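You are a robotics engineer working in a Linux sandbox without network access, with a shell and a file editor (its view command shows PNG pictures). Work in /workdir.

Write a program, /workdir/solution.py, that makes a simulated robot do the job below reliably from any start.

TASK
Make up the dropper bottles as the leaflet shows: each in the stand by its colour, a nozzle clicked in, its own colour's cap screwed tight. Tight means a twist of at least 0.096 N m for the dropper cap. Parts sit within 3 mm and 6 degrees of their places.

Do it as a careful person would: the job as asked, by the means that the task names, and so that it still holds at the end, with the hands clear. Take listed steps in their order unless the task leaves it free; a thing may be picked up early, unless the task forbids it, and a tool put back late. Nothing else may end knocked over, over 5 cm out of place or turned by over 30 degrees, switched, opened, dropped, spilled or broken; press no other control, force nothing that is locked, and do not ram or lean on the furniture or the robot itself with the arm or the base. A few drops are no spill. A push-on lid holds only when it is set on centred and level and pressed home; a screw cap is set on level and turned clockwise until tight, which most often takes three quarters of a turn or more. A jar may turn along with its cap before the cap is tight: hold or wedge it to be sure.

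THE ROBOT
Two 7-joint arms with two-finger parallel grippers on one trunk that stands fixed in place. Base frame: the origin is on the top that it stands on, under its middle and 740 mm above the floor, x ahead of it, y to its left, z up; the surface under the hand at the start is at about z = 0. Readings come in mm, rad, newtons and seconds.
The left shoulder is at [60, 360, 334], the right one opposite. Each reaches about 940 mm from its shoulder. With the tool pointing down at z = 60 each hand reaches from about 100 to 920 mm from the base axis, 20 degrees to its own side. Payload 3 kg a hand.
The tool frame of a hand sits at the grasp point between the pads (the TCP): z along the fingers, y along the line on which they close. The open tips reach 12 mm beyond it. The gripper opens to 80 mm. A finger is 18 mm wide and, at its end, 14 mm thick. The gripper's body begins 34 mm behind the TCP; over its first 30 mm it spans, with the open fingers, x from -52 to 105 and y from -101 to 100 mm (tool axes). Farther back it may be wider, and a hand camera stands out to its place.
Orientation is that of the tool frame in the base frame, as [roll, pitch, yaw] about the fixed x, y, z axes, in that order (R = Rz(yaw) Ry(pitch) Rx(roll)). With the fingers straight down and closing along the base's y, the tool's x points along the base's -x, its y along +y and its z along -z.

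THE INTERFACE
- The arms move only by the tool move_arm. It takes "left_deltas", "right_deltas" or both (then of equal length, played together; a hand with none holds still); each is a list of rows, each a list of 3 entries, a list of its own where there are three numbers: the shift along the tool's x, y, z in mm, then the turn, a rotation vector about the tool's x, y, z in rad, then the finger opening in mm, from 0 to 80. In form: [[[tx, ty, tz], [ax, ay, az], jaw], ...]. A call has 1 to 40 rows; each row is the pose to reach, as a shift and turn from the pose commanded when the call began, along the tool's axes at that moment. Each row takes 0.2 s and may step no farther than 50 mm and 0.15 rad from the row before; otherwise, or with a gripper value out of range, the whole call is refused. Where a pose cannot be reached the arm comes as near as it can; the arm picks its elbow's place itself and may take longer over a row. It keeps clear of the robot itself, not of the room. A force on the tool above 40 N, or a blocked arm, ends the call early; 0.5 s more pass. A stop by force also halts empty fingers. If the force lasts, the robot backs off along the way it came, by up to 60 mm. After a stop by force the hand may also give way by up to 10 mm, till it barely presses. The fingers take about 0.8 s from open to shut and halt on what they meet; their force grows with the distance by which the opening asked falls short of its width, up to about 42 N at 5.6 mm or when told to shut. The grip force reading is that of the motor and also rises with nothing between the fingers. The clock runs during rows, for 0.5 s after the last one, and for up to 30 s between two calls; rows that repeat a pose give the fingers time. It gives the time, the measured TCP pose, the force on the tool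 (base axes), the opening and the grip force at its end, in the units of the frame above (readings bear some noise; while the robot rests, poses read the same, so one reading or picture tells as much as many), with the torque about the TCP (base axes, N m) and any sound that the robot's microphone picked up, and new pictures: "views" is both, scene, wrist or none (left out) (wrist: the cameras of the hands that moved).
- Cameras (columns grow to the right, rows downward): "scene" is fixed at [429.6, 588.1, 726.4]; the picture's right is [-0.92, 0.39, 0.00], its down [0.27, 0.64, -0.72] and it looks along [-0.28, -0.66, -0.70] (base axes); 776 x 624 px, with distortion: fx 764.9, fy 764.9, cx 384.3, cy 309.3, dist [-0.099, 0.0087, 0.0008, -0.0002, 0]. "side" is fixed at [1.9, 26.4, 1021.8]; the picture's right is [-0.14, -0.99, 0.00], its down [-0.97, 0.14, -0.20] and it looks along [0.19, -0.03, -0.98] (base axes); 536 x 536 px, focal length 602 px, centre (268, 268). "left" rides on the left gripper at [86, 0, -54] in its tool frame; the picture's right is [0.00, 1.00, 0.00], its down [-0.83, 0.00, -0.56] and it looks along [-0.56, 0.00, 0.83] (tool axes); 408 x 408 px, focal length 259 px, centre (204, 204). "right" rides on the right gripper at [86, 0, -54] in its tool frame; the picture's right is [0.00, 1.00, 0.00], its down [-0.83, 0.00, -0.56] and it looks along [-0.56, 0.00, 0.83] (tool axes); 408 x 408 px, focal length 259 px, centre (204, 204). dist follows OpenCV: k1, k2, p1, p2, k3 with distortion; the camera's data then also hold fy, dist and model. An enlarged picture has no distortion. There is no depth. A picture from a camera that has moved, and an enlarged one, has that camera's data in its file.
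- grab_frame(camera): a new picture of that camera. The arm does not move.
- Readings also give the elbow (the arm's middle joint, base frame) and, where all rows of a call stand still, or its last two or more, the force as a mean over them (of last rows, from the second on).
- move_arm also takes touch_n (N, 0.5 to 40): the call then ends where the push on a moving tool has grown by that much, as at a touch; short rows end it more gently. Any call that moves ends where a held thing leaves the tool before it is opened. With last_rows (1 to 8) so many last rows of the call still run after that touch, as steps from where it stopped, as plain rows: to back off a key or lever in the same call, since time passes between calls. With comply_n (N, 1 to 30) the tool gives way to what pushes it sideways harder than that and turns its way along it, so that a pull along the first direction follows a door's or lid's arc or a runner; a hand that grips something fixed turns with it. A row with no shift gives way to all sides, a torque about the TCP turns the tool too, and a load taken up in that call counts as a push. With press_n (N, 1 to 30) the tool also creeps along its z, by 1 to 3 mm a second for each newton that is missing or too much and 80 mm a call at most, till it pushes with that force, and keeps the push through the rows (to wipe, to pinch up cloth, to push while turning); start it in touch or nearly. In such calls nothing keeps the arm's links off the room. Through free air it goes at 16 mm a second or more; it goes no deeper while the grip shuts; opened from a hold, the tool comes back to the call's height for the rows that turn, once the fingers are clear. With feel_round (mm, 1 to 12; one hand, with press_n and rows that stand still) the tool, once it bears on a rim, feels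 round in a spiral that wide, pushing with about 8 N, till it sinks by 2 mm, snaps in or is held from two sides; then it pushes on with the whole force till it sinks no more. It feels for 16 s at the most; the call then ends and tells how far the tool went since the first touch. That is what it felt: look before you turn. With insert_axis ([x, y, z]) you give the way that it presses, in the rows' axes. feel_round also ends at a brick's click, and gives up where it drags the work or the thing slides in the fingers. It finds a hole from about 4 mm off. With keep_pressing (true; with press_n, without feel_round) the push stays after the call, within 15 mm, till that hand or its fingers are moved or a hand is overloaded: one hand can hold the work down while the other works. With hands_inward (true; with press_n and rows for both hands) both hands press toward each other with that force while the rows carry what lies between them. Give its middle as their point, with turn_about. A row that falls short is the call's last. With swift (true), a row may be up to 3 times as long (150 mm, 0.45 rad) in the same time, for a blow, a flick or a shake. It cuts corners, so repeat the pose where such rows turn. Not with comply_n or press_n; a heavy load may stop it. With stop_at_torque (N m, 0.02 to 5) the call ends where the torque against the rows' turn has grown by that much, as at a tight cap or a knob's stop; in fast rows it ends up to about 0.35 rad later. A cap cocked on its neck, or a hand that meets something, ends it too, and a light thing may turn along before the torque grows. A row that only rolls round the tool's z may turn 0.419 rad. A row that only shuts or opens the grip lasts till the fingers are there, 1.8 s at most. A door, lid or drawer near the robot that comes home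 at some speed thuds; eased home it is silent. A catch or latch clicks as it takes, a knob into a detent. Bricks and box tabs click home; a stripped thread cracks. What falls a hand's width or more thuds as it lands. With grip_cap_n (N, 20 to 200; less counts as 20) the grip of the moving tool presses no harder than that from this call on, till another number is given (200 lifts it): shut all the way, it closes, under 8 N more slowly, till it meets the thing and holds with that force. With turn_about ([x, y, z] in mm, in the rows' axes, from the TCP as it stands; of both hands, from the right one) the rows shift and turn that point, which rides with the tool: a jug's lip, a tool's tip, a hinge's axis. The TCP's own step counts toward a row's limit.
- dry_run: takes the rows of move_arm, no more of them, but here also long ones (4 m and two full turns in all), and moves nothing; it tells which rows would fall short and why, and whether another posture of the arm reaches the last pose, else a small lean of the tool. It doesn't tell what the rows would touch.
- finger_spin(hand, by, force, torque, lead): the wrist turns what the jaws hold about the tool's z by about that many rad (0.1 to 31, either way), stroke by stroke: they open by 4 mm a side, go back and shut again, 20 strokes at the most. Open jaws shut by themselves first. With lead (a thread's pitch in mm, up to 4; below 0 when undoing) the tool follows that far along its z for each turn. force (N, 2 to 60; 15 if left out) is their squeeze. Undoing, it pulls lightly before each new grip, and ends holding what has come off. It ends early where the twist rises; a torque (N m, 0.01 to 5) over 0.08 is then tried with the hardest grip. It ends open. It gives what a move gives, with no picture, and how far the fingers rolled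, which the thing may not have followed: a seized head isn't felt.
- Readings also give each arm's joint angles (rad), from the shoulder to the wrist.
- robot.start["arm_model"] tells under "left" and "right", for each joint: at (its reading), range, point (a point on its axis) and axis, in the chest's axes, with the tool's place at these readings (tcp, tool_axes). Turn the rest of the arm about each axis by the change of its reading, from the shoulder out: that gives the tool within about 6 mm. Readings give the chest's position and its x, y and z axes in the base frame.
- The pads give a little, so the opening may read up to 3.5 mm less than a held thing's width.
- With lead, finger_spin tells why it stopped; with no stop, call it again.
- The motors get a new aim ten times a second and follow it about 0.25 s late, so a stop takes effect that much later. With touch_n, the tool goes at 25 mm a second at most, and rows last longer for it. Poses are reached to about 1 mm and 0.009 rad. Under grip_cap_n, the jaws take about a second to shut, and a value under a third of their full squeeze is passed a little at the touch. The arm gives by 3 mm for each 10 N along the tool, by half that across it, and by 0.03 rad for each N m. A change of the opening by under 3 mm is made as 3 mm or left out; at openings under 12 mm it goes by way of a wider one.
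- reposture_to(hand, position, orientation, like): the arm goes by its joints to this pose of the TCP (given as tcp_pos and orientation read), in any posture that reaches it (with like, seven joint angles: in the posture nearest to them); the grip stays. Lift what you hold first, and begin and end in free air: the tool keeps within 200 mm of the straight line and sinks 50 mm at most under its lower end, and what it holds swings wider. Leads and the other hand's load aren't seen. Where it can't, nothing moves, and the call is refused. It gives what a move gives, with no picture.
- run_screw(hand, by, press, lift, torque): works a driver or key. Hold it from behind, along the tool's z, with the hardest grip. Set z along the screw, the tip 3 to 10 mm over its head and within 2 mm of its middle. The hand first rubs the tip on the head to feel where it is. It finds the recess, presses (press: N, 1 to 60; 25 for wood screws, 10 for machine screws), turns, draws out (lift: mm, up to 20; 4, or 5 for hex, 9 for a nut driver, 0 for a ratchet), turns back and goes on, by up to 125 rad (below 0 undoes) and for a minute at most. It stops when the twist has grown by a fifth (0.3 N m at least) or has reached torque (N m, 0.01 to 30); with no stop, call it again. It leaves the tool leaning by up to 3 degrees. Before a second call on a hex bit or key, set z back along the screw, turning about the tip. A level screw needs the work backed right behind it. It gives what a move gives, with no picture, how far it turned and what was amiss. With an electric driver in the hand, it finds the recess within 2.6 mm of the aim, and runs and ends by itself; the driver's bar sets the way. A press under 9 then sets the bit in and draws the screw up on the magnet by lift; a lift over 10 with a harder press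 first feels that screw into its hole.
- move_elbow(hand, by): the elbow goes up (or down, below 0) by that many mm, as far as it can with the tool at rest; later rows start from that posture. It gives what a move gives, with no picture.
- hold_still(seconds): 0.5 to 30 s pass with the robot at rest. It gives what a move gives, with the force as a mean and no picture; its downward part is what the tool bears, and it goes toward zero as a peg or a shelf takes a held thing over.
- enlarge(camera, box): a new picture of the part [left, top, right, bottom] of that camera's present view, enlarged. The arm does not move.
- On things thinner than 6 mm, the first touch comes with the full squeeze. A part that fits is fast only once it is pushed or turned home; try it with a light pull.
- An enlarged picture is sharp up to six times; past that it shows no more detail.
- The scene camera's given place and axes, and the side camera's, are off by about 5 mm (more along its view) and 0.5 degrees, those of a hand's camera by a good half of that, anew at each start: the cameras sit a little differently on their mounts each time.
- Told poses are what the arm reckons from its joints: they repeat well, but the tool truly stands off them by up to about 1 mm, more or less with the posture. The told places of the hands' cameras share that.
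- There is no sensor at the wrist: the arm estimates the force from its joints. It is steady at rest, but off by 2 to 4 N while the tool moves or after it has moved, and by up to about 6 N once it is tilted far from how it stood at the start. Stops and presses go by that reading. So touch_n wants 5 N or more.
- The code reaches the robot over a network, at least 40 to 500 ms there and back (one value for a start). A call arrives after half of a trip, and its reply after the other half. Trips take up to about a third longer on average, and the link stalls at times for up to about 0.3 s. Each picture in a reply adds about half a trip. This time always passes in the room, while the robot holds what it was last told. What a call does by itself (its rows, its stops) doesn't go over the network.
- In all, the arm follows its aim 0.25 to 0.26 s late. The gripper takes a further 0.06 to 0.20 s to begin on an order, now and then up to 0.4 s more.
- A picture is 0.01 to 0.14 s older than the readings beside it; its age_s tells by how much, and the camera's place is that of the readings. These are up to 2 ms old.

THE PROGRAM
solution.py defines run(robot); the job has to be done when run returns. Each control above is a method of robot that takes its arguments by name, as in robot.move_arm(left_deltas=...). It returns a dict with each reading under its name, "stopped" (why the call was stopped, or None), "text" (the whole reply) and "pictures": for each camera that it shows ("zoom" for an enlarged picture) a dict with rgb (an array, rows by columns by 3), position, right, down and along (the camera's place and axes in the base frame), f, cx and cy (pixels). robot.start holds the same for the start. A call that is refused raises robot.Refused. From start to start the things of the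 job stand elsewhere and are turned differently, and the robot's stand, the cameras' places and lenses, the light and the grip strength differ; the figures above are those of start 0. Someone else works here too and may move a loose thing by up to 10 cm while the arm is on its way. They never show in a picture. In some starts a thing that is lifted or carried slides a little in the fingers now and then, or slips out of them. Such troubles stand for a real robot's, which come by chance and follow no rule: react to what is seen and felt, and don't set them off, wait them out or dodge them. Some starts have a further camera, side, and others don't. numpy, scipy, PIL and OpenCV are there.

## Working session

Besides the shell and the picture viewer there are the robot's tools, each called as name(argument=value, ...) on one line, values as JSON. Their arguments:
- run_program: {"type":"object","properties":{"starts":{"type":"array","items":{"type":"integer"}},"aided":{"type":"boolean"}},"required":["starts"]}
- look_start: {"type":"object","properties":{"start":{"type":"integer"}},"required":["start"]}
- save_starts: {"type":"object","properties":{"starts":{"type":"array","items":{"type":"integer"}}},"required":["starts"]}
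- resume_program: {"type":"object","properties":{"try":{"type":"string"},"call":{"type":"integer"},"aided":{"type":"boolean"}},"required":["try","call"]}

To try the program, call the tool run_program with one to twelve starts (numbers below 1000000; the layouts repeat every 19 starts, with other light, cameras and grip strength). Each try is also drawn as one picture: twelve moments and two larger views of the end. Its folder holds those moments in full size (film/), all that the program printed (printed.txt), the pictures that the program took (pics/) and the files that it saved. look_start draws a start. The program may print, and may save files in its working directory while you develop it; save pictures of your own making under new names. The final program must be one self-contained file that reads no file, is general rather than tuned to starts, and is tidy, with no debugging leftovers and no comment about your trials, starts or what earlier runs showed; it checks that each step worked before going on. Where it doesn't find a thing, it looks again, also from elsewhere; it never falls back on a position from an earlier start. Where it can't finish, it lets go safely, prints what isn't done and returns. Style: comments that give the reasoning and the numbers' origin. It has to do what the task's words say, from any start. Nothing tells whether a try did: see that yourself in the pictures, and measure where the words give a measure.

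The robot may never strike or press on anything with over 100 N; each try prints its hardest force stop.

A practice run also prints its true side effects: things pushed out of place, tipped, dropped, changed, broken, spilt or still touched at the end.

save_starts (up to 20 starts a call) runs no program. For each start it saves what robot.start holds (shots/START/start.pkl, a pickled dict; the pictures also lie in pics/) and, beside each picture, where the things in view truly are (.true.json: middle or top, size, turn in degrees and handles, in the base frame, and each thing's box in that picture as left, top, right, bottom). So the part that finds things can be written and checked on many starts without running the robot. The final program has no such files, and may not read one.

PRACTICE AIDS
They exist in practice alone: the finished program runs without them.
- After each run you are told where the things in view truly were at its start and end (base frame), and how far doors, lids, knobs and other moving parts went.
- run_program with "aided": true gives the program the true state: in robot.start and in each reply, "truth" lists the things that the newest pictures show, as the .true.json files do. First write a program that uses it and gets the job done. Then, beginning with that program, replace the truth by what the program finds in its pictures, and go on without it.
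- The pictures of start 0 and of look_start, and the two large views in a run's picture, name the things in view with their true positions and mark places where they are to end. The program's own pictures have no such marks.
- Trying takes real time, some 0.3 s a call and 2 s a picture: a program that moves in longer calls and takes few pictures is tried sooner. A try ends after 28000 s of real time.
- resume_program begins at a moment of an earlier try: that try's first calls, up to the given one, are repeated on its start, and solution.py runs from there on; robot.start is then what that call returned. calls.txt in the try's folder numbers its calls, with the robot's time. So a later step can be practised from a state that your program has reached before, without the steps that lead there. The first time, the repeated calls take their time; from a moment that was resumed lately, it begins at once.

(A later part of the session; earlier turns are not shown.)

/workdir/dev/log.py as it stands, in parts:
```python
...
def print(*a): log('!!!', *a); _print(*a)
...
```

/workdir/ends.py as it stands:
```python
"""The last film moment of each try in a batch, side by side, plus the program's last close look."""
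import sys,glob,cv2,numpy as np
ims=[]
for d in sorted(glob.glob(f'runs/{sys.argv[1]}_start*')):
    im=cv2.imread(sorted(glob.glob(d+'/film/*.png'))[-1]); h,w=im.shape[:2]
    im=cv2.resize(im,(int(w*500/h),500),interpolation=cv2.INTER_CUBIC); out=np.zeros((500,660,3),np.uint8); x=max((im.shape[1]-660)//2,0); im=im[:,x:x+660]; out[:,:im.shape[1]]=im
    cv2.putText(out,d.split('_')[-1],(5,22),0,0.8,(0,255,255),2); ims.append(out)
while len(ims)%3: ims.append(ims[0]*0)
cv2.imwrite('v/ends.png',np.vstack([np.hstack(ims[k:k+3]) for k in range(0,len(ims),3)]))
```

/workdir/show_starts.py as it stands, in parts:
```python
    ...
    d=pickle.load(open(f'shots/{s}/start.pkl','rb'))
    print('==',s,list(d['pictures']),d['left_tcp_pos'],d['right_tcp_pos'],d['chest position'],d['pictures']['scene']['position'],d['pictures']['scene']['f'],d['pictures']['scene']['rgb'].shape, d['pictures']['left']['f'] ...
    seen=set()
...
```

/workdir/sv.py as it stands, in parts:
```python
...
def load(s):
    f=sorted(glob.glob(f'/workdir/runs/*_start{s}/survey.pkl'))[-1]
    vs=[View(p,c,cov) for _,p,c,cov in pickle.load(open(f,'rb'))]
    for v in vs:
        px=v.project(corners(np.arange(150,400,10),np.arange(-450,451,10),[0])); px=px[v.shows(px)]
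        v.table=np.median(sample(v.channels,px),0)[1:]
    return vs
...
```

View /workdir/v/ends.png

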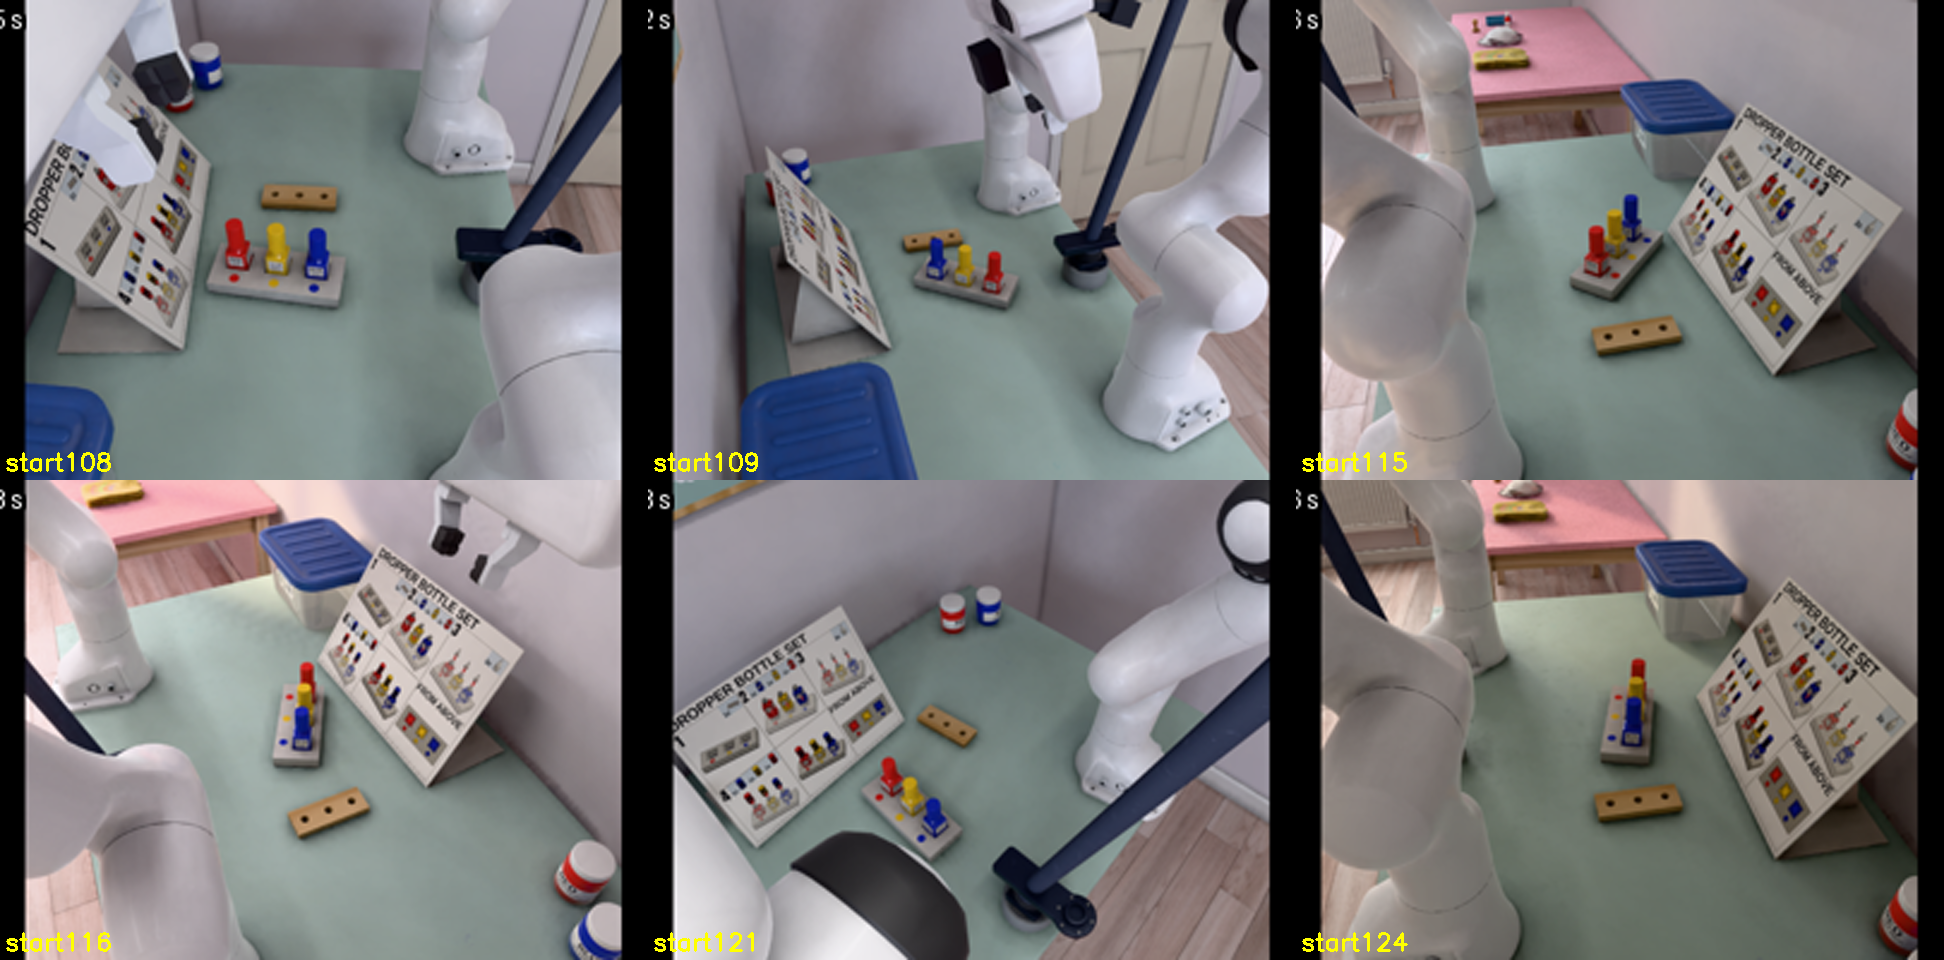

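run_program(starts=[110,111,112,114,117,118,119])

```text
start 110: the program ran to its end; ended at 1435 s after 1080 calls; force stops 0; side effects: none; picture: runs/071_start110/film.png
truly, at the start (base frame, mm): bottle stand middle [261.0, 211.0, 13.0], turned -170.0 degrees; paint bottle middle [177.0, 427.0, 39.0], turned -105.0 degrees; paint bottle middle [385.0, 336.0, 39.0], turned -57.0 degrees; paint bottle middle [280.0, 377.0, 39.0], turned 100.0 degrees; dropper nozzle middle [96.0, 128.0, 6.0], turned -148.0 degrees; dropper cap middle [427.0, -88.0, 13.0], turned 0.0 degrees; dropper nozzle middle [384.0, 88.0, 6.0], turned -17.0 degrees; dropper cap middle [109.0, -21.0, 13.0], turned -93.0 degrees; dropper nozzle middle [459.0, 30.0, 6.0], turned 42.0 degrees; dropper cap middle [179.0, -106.0, 13.0], turned 11.0 degrees; dropper leaflet middle [601.0, 198.0, 133.0], turned -93.0 degrees; box lid middle [595.0, 660.0, 147.0], turned -90.0 degrees; storage box middle [595.0, 660.0, 76.0], turned -90.0 degrees; nozzle holder middle [330.0, 25.0, 8.0], turned -90.0 degrees
truly, at the end (base frame, mm): bottle stand middle [262.0, 213.0, 13.0], turned -170.0 degrees; paint bottle middle [328.0, 214.0, 43.0], turned -170.0 degrees; paint bottle middle [264.0, 203.0, 43.0], turned 10.0 degrees; paint bottle middle [200.0, 193.0, 43.0], turned 10.0 degrees; dropper nozzle middle [328.0, 214.0, 92.0], turned -167.0 degrees; dropper cap middle [328.0, 214.0, 90.0], turned 70.0 degrees; dropper nozzle middle [264.0, 203.0, 92.0], turned -168.0 degrees; dropper cap middle [264.0, 203.0, 90.0], turned 85.0 degrees; dropper nozzle middle [200.0, 193.0, 92.0], turned -143.0 degrees; dropper cap middle [200.0, 193.0, 90.0], turned 24.0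 degrees
All three bottles are made up.

start 111: the program ran to its end; ended at 1575 s after 1087 calls; force stops 0; side effects: none; picture: runs/071_start111/film.png
truly, at the start (base frame, mm): bottle stand middle [231.0, 80.0, 13.0], turned -84.0 degrees; paint bottle middle [159.0, 450.0, 39.0], turned 105.0 degrees; paint bottle middle [326.0, 251.0, 39.0], turned 10.0 degrees; paint bottle middle [233.0, 331.0, 39.0], turned 31.0 degrees; dropper nozzle middle [126.0, 5.0, 6.0], turned 64.0 degrees; dropper cap middle [397.0, -151.0, 13.0], turned 138.0 degrees; dropper nozzle middle [304.0, -110.0, 6.0], turned -54.0 degrees; dropper cap middle [150.0, -153.0, 13.0], turned 140.0 degrees; dropper nozzle middle [321.0, -42.0, 6.0], turned 121.0 degrees; dropper cap middle [291.0, -194.0, 13.0], turned -111.0 degrees; box lid middle [545.0, 560.0, 147.0], turned -90.0 degrees; storage box middle [545.0, 560.0, 76.0], turned -90.0 degrees; dropper leaflet middle [545.0, 122.0, 133.0], turned -86.0 degrees; paint pot middle [580.0, -370.0, 44.0], turned -93.0 degrees
truly, at the end (base frame, mm): bottle stand middle [232.0, 82.0, 13.0], turned -84.0 degrees; paint bottle middle [234.0, 148.0, 43.0], turned 97.0 degrees; paint bottle middle [241.0, 83.0, 43.0], turned 97.0 degrees; paint bottle middle [249.0, 19.0, 43.0], turned -83.0 degrees; dropper nozzle middle [241.0, 83.0, 92.0], turned -158.0 degrees; dropper cap middle [234.0, 148.0, 90.0], turned 66.0 degrees; dropper nozzle middle [249.0, 20.0, 92.0], turned -69.0 degrees; dropper cap middle [241.0, 83.0, 90.0], turned 66.0 degrees; dropper nozzle middle [234.0, 148.0, 92.0], turned -114.0 degrees; dropper cap middle [249.0, 19.0, 90.0], turned 67.0 degrees
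the nozzle cannot be taken as planned; planning anew
All three bottles are made up.

start 112: the program ran to its end; ended at 1276 s after 1001 calls; force stops 0; side effects: none; picture: runs/071_start112/film.png
truly, at the start (base frame, mm): bottle stand middle [246.0, 81.0, 13.0], turned -164.0 degrees; paint bottle middle [268.0, 286.0, 39.0], turned -162.0 degrees; paint bottle middle [405.0, 178.0, 39.0], turned -88.0 degrees; paint bottle middle [274.0, 226.0, 39.0], turned -61.0 degrees; dropper nozzle middle [168.0, -54.0, 6.0], turned 120.0 degrees; dropper cap middle [431.0, -228.0, 13.0], turned -121.0 degrees; dropper nozzle middle [309.0, -82.0, 6.0], turned -178.0 degrees; dropper cap middle [121.0, -225.0, 13.0], turned 120.0 degrees; dropper nozzle middle [392.0, -42.0, 6.0], turned 128.0 degrees; dropper cap middle [258.0, -282.0, 13.0], turned 94.0 degrees; dropper leaflet middle [584.0, -38.0, 133.0], turned -86.0 degrees; box lid middle [595.0, 460.0, 147.0], turned -90.0 degrees; nozzle holder middle [330.0, -175.0, 8.0], turned -90.0 degrees; storage box middle [595.0, 460.0, 76.0], turned -90.0 degrees; paint pot middle [630.0, -470.0, 44.0], turned -93.0 degrees
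truly, at the end (base frame, mm): bottle stand middle [247.0, 83.0, 13.0], turned -165.0 degrees; paint bottle middle [311.0, 90.0, 43.0], turned 105.0 degrees; paint bottle middle [250.0, 73.0, 43.0], turned -75.0 degrees; paint bottle middle [188.0, 56.0, 43.0], turned 15.0 degrees; dropper nozzle middle [311.0, 90.0, 92.0], turned -152.0 degrees; dropper cap middle [311.0, 90.0, 90.0], turned -135.0 degrees; dropper nozzle middle [188.0, 56.0, 92.0], turned -165.0 degrees; dropper cap middle [250.0, 73.0, 90.0], turned 89.0 degrees; dropper nozzle middle [250.0, 73.0, 92.0], turned -153.0 degrees; dropper cap middle [188.0, 56.0, 90.0], turned 74.0 degrees
All three bottles are made up.

start 114: the program ran to its end; ended at 1518 s after 1108 calls; force stops 0; side effects: none; picture: runs/071_start114/film.png
truly, at the start (base frame, mm): bottle stand middle [172.0, 28.0, 13.0], turned 131.0 degrees; paint bottle middle [129.0, 237.0, 39.0], turned 61.0 degrees; paint bottle middle [321.0, 211.0, 39.0], turned 42.0 degrees; paint bottle middle [238.0, 222.0, 39.0], turned -115.0 degrees; dropper nozzle middle [138.0, -169.0, 6.0], turned 164.0 degrees; dropper cap middle [357.0, -293.0, 13.0], turned -48.0 degrees; dropper nozzle middle [327.0, -87.0, 6.0], turned 26.0 degrees; dropper cap middle [257.0, -365.0, 13.0], turned 110.0 degrees; dropper nozzle middle [367.0, -227.0, 6.0], turned -22.0 degrees; dropper cap middle [253.0, -273.0, 13.0], turned 103.0 degrees; dropper leaflet middle [503.0, 30.0, 133.0], turned -89.0 degrees; paint pot middle [530.0, -470.0, 44.0], turned -93.0 degrees; paint pot middle [480.0, -560.0, 44.0], turned -66.0 degrees; box lid middle [495.0, 460.0, 147.0], turned -90.0 degrees; storage box middle [495.0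, 460.0, 76.0], turned -90.0 degrees; nozzle holder middle [213.0, -195.0, 8.0], turned -86.0 degrees
truly, at the end (base frame, mm): bottle stand middle [172.0, 29.0, 13.0], turned 131.0 degrees; paint bottle middle [207.0, -26.0, 43.0], turned 129.0 degrees; paint bottle middle [165.0, 22.0, 43.0], turned 41.0 degrees; paint bottle middle [122.0, 71.0, 43.0], turned -49.0 degrees; dropper nozzle middle [207.0, -26.0, 92.0], turned 156.0 degrees; dropper cap middle [207.0, -26.0, 90.0], turned 69.0 degrees; dropper nozzle middle [122.0, 71.0, 92.0], turned -126.0 degrees; dropper cap middle [165.0, 22.0, 90.0], turned 75.0 degrees; dropper nozzle middle [165.0, 23.0, 92.0], turned -141.0 degrees; dropper cap middle [122.0, 71.0, 90.0], turned 85.0 degrees
the red bottle has slid in the right hand; planning anew
All three bottles are made up.

start 117: the program ran to its end; ended at 1602 s after 1243 calls; force stops 0; side effects: none; picture: runs/071_start117/film.png
truly, at the start (base frame, mm): bottle stand middle [311.0, 5.0, 13.0], turned -90.0 degrees; paint bottle middle [95.0, 80.0, 39.0], turned -172.0 degrees; paint bottle middle [276.0, 207.0, 39.0], turned 44.0 degrees; paint bottle middle [205.0, 67.0, 39.0], turned 20.0 degrees; dropper nozzle middle [210.0, -149.0, 6.0], turned 144.0 degrees; dropper cap middle [401.0, -243.0, 13.0], turned 9.0 degrees; dropper nozzle middle [285.0, -220.0, 6.0], turned 165.0 degrees; dropper cap middle [190.0, -294.0, 13.0], turned -9.0 degrees; dropper nozzle middle [414.0, 11.0, 6.0], turned 45.0 degrees; dropper cap middle [271.0, -319.0, 13.0], turned 173.0 degrees; box lid middle [595.0, 460.0, 147.0], turned -90.0 degrees; dropper leaflet middle [549.0, -19.0, 133.0], turned -89.0 degrees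; nozzle holder middle [330.0, -175.0, 8.0], turned -90.0 degrees; storage box middle [595.0, 460.0, 76.0], turned -90.0 degrees; paint pot middle [630.0, -470.0, 44.0], turned -93.0 degrees; paint pot middle [580.0, -560.0, 44.0], turned -66.0 degrees
truly, at the end (base frame, mm): bottle stand middle [311.0, 7.0, 13.0], turned -90.0 degrees; paint bottle middle [322.0, 70.0, 43.0], turned -91.0 degrees; paint bottle middle [322.0, 6.0, 43.0], turned 0.0 degrees; paint bottle middle [322.0, -58.0, 43.0], turned 0.0 degrees; dropper nozzle middle [322.0, 70.0, 92.0], turned 178.0 degrees; dropper cap middle [322.0, 70.0, 90.0], turned -90.0 degrees; dropper nozzle middle [322.0, 6.0, 92.0], turned -180.0 degrees; dropper cap middle [322.0, 6.0, 90.0], turned 75.0 degrees; dropper nozzle middle [322.0, -58.0, 92.0], turned 165.0 degrees; dropper cap middle [322.0, -58.0, 90.0], turned 45.0 degrees
the red cap is no longer where it was; looking again
the nozzle has slid in the right hand; planning anew
the red cap cannot be taken as planned; planning anew
the right arm was stopped: stopped in row 3 (right hand): the force on the tool changed by as much as was asked; the commanded pose now lies on the row's line, as far along as the tool got; looking again
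All three bottles are made up.

start 118: the program ran to its end; ended at 1496 s after 1067 calls; force stops 0; side effects: none; picture: runs/071_start118/film.png
truly, at the start (base frame, mm): bottle stand middle [305.0, 58.0, 13.0], turned -19.0 degrees; paint bottle middle [145.0, 209.0, 39.0], turned -179.0 degrees; paint bottle middle [375.0, 171.0, 39.0], turned 7.0 degrees; paint bottle middle [245.0, 205.0, 39.0], turned -113.0 degrees; dropper nozzle middle [199.0, -96.0, 13.0], turned -147.0 degrees; dropper cap middle [386.0, -271.0, 13.0], turned -54.0 degrees; dropper nozzle middle [244.0, -180.0, 6.0], turned -2.0 degrees; dropper cap middle [85.0, -122.0, 13.0], turned 138.0 degrees; dropper nozzle middle [410.0, -191.0, 6.0], turned -61.0 degrees; dropper cap middle [301.0, -230.0, 13.0], turned -138.0 degrees; dropper leaflet middle [536.0, 71.0, 133.0], turned -90.0 degrees; paint pot middle [580.0, -420.0, 44.0], turned -93.0 degrees; box lid middle [545.0, 510.0, 147.0], turned -90.0 degrees; paint pot middle [530.0, -510.0, 44.0], turned -66.0 degrees; storage box middle [545.0, 510.0, 76.0], turned -90.0 degrees; nozzle holder middle [277.0, -106.0, 8.0], turned -93.0 degrees
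truly, at the end (base frame, mm): bottle stand middle [306.0, 60.0, 13.0], turned -19.0 degrees; paint bottle middle [249.0, 90.0, 43.0], turned 161.0 degrees; paint bottle middle [309.0, 70.0, 43.0], turned -20.0 degrees; paint bottle middle [369.0, 49.0, 43.0], turned -111.0 degrees; dropper nozzle middle [369.0, 49.0, 92.0], turned -134.0 degrees; dropper cap middle [249.0, 90.0, 90.0], turned 57.0 degrees; dropper nozzle middle [249.0, 90.0, 92.0], turned -171.0 degrees; dropper cap middle [309.0, 70.0, 90.0], turned -170.0 degrees; dropper nozzle middle [309.0, 70.0, 92.0], turned -156.0 degrees; dropper cap middle [369.0, 49.0, 90.0], turned 61.0 degrees
the red bottle cannot be taken as planned; planning anew
the yellow cap is no longer where it was; looking again
All three bottles are made up.

start 119: the program ran to its end; ended at 1438 s after 1012 calls; force stops 0; side effects: none; picture: runs/071_start119/film.png
truly, at the start (base frame, mm): bottle stand middle [312.0, 102.0, 13.0], turned -110.0 degrees; paint bottle middle [188.0, 270.0, 39.0], turned 148.0 degrees; paint bottle middle [249.0, 344.0, 39.0], turned -15.0 degrees; paint bottle middle [328.0, 301.0, 39.0], turned 72.0 degrees; dropper nozzle middle [208.0, 63.0, 6.0], turned 69.0 degrees; dropper cap middle [487.0, -127.0, 13.0], turned -151.0 degrees; dropper nozzle middle [387.0, -156.0, 6.0], turned 128.0 degrees; dropper cap middle [218.0, -246.0, 13.0], turned -20.0 degrees; dropper nozzle middle [427.0, -47.0, 6.0], turned 16.0 degrees; dropper cap middle [198.0, -162.0, 13.0], turned -42.0 degrees; box lid middle [595.0, 560.0, 147.0], turned -90.0 degrees; storage box middle [595.0, 560.0, 76.0], turned -90.0 degrees; dropper leaflet middle [561.0, 140.0,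 133.0], turned -93.0 degrees; nozzle holder middle [337.0, -98.0, 8.0], turned -94.0 degrees; paint pot middle [630.0, -370.0, 44.0], turned -93.0 degrees
truly, at the end (base frame, mm): bottle stand middle [313.0, 103.0, 13.0], turned -110.0 degrees; paint bottle middle [345.0, 160.0, 43.0], turned -113.0 degrees; paint bottle middle [323.0, 99.0, 43.0], turned -111.0 degrees; paint bottle middle [300.0, 40.0, 43.0], turned 70.0 degrees; dropper nozzle middle [300.0, 40.0, 92.0], turned 161.0 degrees; dropper cap middle [345.0, 160.0, 90.0], turned 53.0 degrees; dropper nozzle middle [345.0, 160.0, 92.0], turned 109.0 degrees; dropper cap middle [323.0, 99.0, 90.0], turned 40.0 degrees; dropper nozzle middle [323.0, 100.0, 92.0], turned -171.0 degrees; dropper cap middle [300.0, 40.0, 90.0], turned 48.0 degrees
the blue bottle has slid in the right hand; planning anew
All three bottles are made up.
```

```bash
cd /workdir && md5sum solution.py && ls runs | tail -8 && python ends.py 071 && python - <<EOF
L=[l.split() for l in open('runs/071_start117/calls.txt')]
short={'move_arm':'m','reposture_to':'R','hold_still':'h','enlarge':'e','grab_frame':'g','dry_run':'d'}
s=''.join(short.get(l[3],'?') for l in L)
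for i in range(0,len(s),100): print('%4d %7s'%(i+1,L[i][1]), s[i:i+100])
EOF
ls runs/071_start117/pics | grep -E "left.png|right.png" | sort -n | tr '\n' ' '
```

```text
a926c16d33431a1cbe1d7a2b687fcb74  solution.py
070_start124
071_start110
071_start111
071_start112
071_start114
071_start117
071_start118
071_start119
   1     1.8 mRmRRmhemheemhgeeeeeeeeeRmhgeeeeeeeeeRRmhemheemhgeeeeeeeeeRmhgeeeeeeeeeRRRRmmhmhemhemhemhmhmhmhmhmmh
 101    97.2 mhRmhmhmheRRRmhmhemhemhemhmhmhmhmmhmhmhmhmhRRRmhmhmheRRmhmhemhemRRmhgeeeeeeeeeRmhgeeeeeeeeeRRmhgeeee
 201   216.7 eeeeeRmhgeeeeeeeeeRRmhmhemhemhemhmhmhmhmhmmheeemhmhmhmhmmmhmmhmheRmhmhemhemhemhmhmhmhmhmmmheeemhmmhm
 301   344.4 mhmheRmhmhemhemhemhmhmhmhmmheeemhmhmhmhmmhmmhmheRRmhmhemhemhemhmhmhmhRRRmhRmhemhemhemhmhmhmhmmRRheem
 401   479.4 hemRRmhmmhmheRRmhmhemhemhemhmhmhmhmhRRheemhmhmhmhmhemhmhmhmhmhmhmhmhmhmhmhmhmmhmheRRmhemhemhemhemhmh
 501   596.8 mhmhmhRRRmhRmhemhemhemhmhmhmhmmRRRheemhmhmhemhmhmhmhmhmhmhmhmhmhmhmhmmhmheRRRmhmhemhemhemhmhmhmhmhmh
 601   713.8 mhRRRmhRmhemhemhemhmhmhmhmhmhmmhmhmmRRRRheemhmhemhmhmhmhmhmhmhmhmhmhmhmmhmheRRRmhmhemRRRmhmhemhemhem
 701   833.9 hmhmhmhRRRmhRmhemhemhemhmhmhmhmmhmhmhmhmmhmhmmRRRRheemmRRRmhmmhmheRRmhgeeeeeeeeeRmhgeeeeeeeeeRRmhgee
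 801   948.6 eeeeeeeRmhgeeeeeeeeeRRmhmhemhemhemhmhmhmhmhmmhmhRRRheemhmmhmhmmhmhemmhmhmhmhmmmmmhemmhmhmmmmmhemmhmh
 901  1067.0 mhmhmmmhmmmmmmmhemmhmhmhmhmmhmhmmmmhemheRRmhmhemhemhemhmhmhmhRmhRmhemhemhemhmhmhmhmhmhmhmhmhmmRRRRRh
1001  1225.6 eemhmhmhmhmmhmhmmhmhmmhmmhmhemmhmhmmmmhemmhmhmhmmmhemmhmhmhmhmmhmmmmhemmhmhmhmmmmmhemheRRRRmmhmhemhe
1101  1391.9 mhemhmhmhmhmmhmhmhmhRmhRmhemhemhemhmhmhmhmmRRRRheemhmhmhmhmmhmhmhemmhmhmhmmmmhemmhmhmhmmmmhemmhmhmhm
1201  1525.5 hmmhmmhmmmmmmmhemmhmhmhmhmmmmhemheR
000_left.png 000_right.png 018_left.png 032_left.png 055_right.png 069_right.png 200_left.png 214_left.png 228_right.png 242_right.png 830_left.png 843_left.png 857_right.png 870_right.png 
```

View /workdir/v/ends.png

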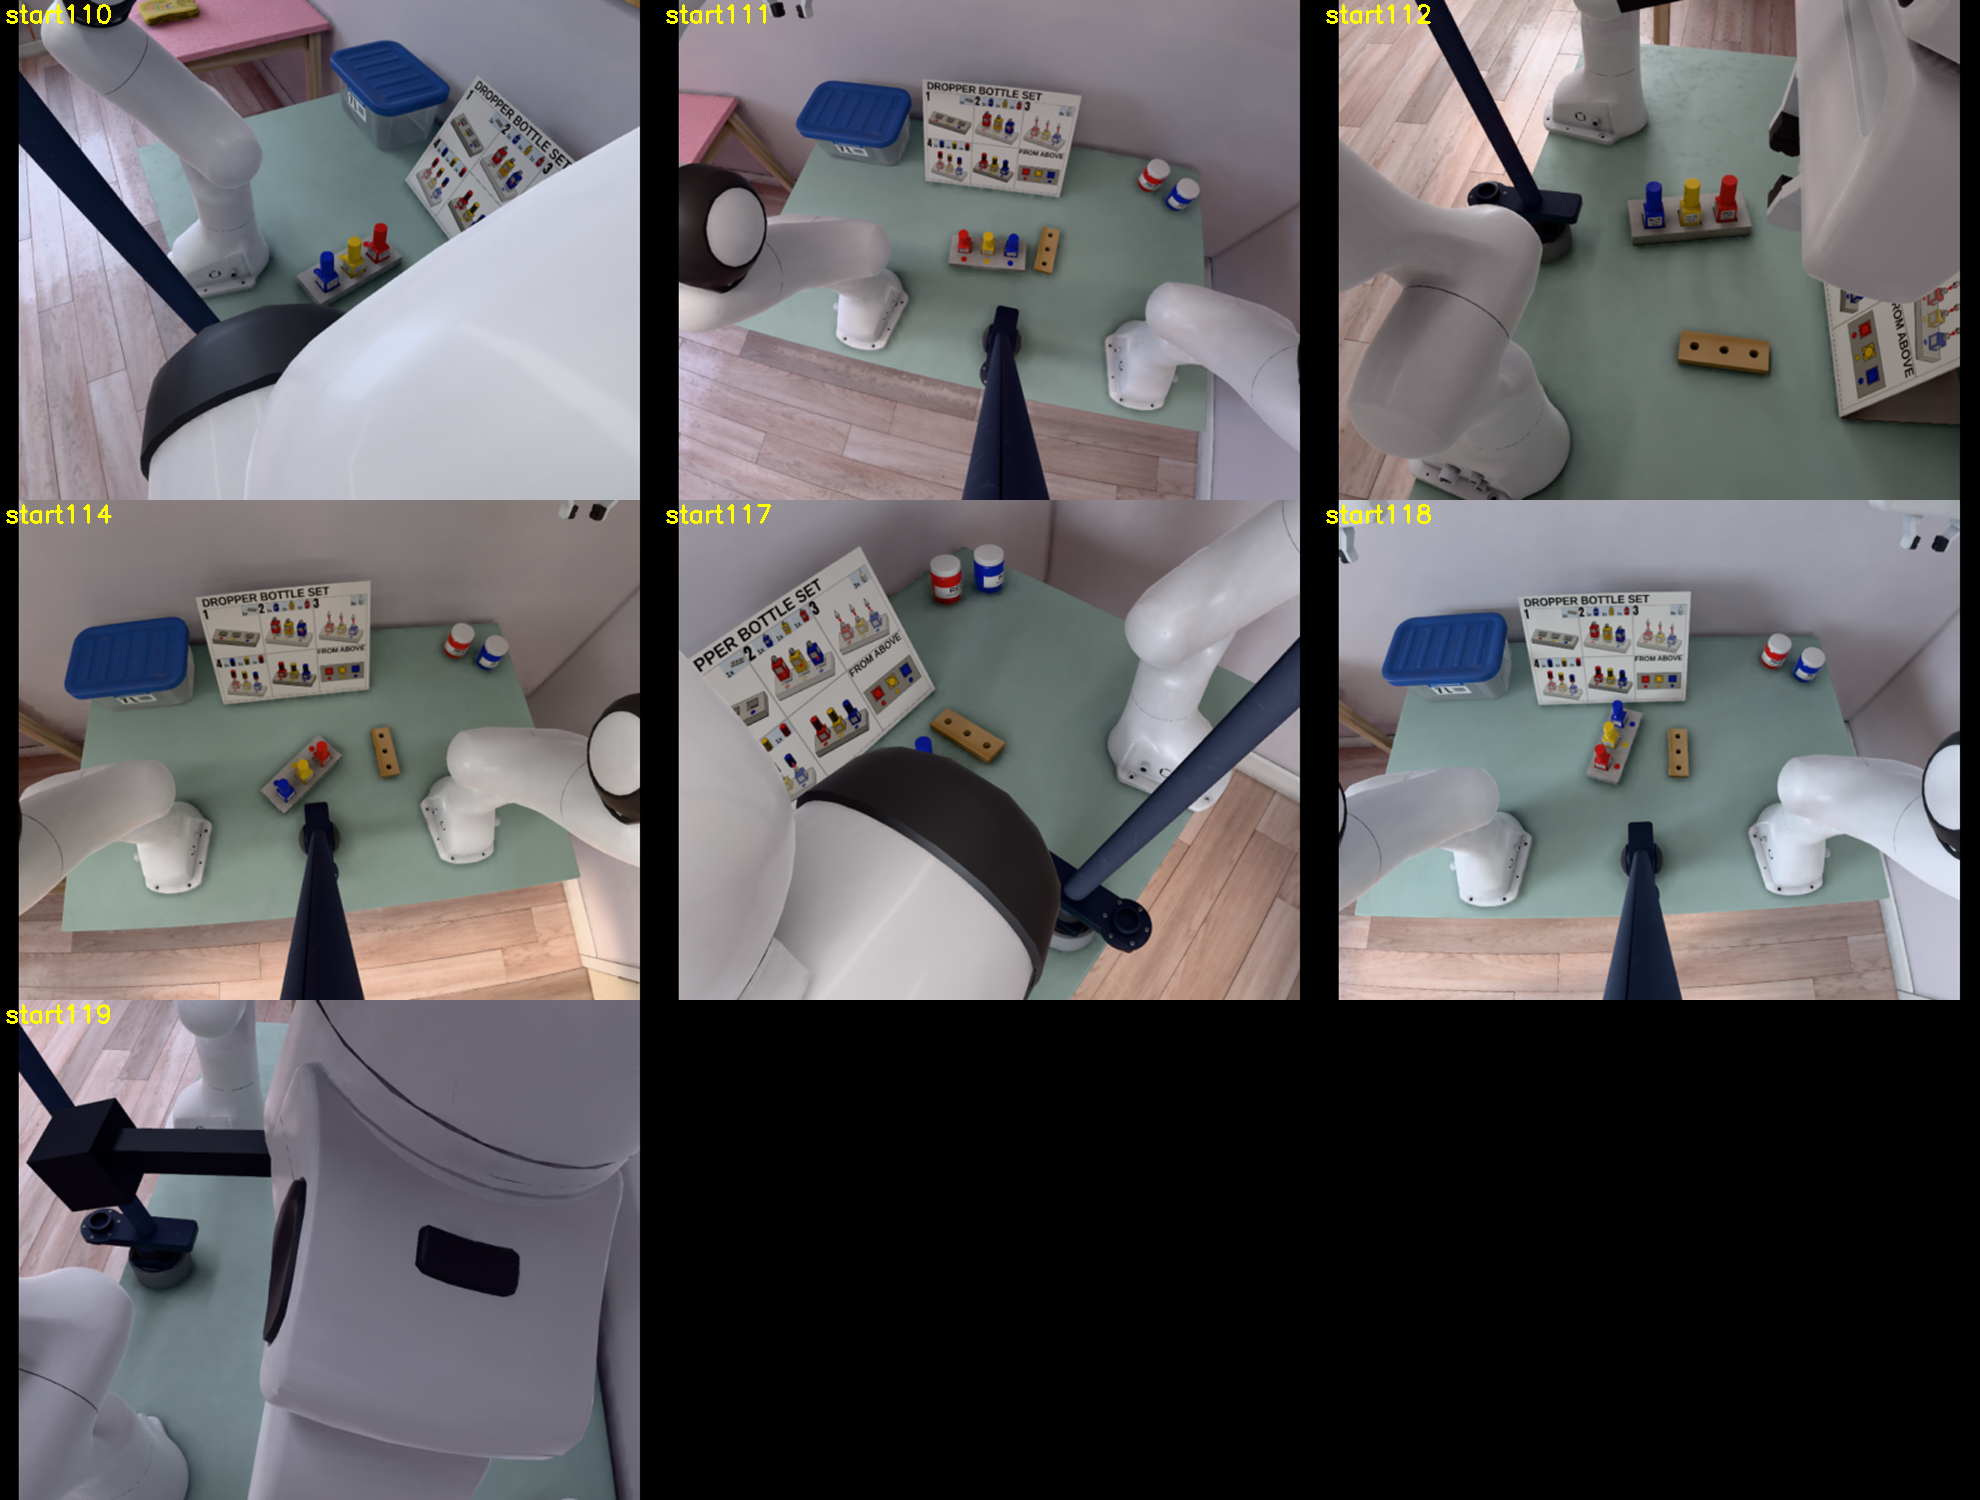

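```bash
cd /workdir && python - <<'EOF'
import cv2, numpy as np, glob, os, json
def tool(f):
    c=json.load(open(f)); r,d,a=(np.array(c[k]) for k in ('right','down','along'))
    s,k=0.5624,0.8269
    x=-k*d-s*a; z=-s*d+k*a
    return np.array(c['position'])-86*x+54*z, z, x
num=lambda f:int(os.path.basename(f).split('_')[0])
def tile(f,label):
    im=cv2.resize(cv2.imread(f.replace('.json','.png')),(380,380)); cv2.putText(im,label,(5,20),0,0.6,(0,255,0),2); return im
rows=[]
for s,seats in ((117,[(322,70),(322,6),(322,-58)]),(119,[(345,160),(323,99),(300,40)])):
    fs=sorted(glob.glob(f'runs/071_start{s}/pics/*_zoom.json'),key=num)
    t=[]
    for xy in seats:
        f=[f for f in fs if np.linalg.norm(tool(f)[0][:2]-xy)<6][-1]; t.append(tile(f,f'{s} last at {xy}'))
    im=cv2.imread(f'runs/071_start{s}/film.png')[600:,640:]; t.append(cv2.resize(im,(608,380)))
    rows.append(np.hstack(t))
fs=sorted(glob.glob('runs/071_start117/pics/*_zoom.json'),key=num)
before=[f for f in fs if num(f)<830][-4:]
after=[f for f in fs if num(f)>885 and tool(f)[0][2]>160 and tool(f)[1][2]<-0.999][:2]
for f in before+after: print(os.path.basename(f),*[v.round(2) for v in tool(f)])
r=np.hstack([tile(f,'117 '+str(num(f))) for f in before[1:3]+after]); rows.append(np.pad(r,((0,0),(0,rows[0].shape[1]-r.shape[1]),(0,0))))
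cv2.imwrite('v/c117.png',np.vstack(rows))
EOF
```

```text
779_zoom.json [390.28 -26.05 134.53] [-0.01  0.71 -0.71] [ 0.01 -0.71 -0.71]
810_zoom.json [320.37  66.83 170.74] [ 0.  0. -1.] [0.5  0.87 0.  ]
811_zoom.json [320.37  66.83 170.74] [ 0.  0. -1.] [0.5  0.87 0.  ]
825_zoom.json [341.02 280.4  129.53] [ 0. -0. -1.] [-1. -0. -0.]
913_zoom.json [321.6   68.79 170.73] [ 0.    0.01 -1.  ] [0.5  0.87 0.01]
914_zoom.json [321.6   68.79 170.83] [ 0.    0.01 -1.  ] [0.5  0.87 0.01]
```

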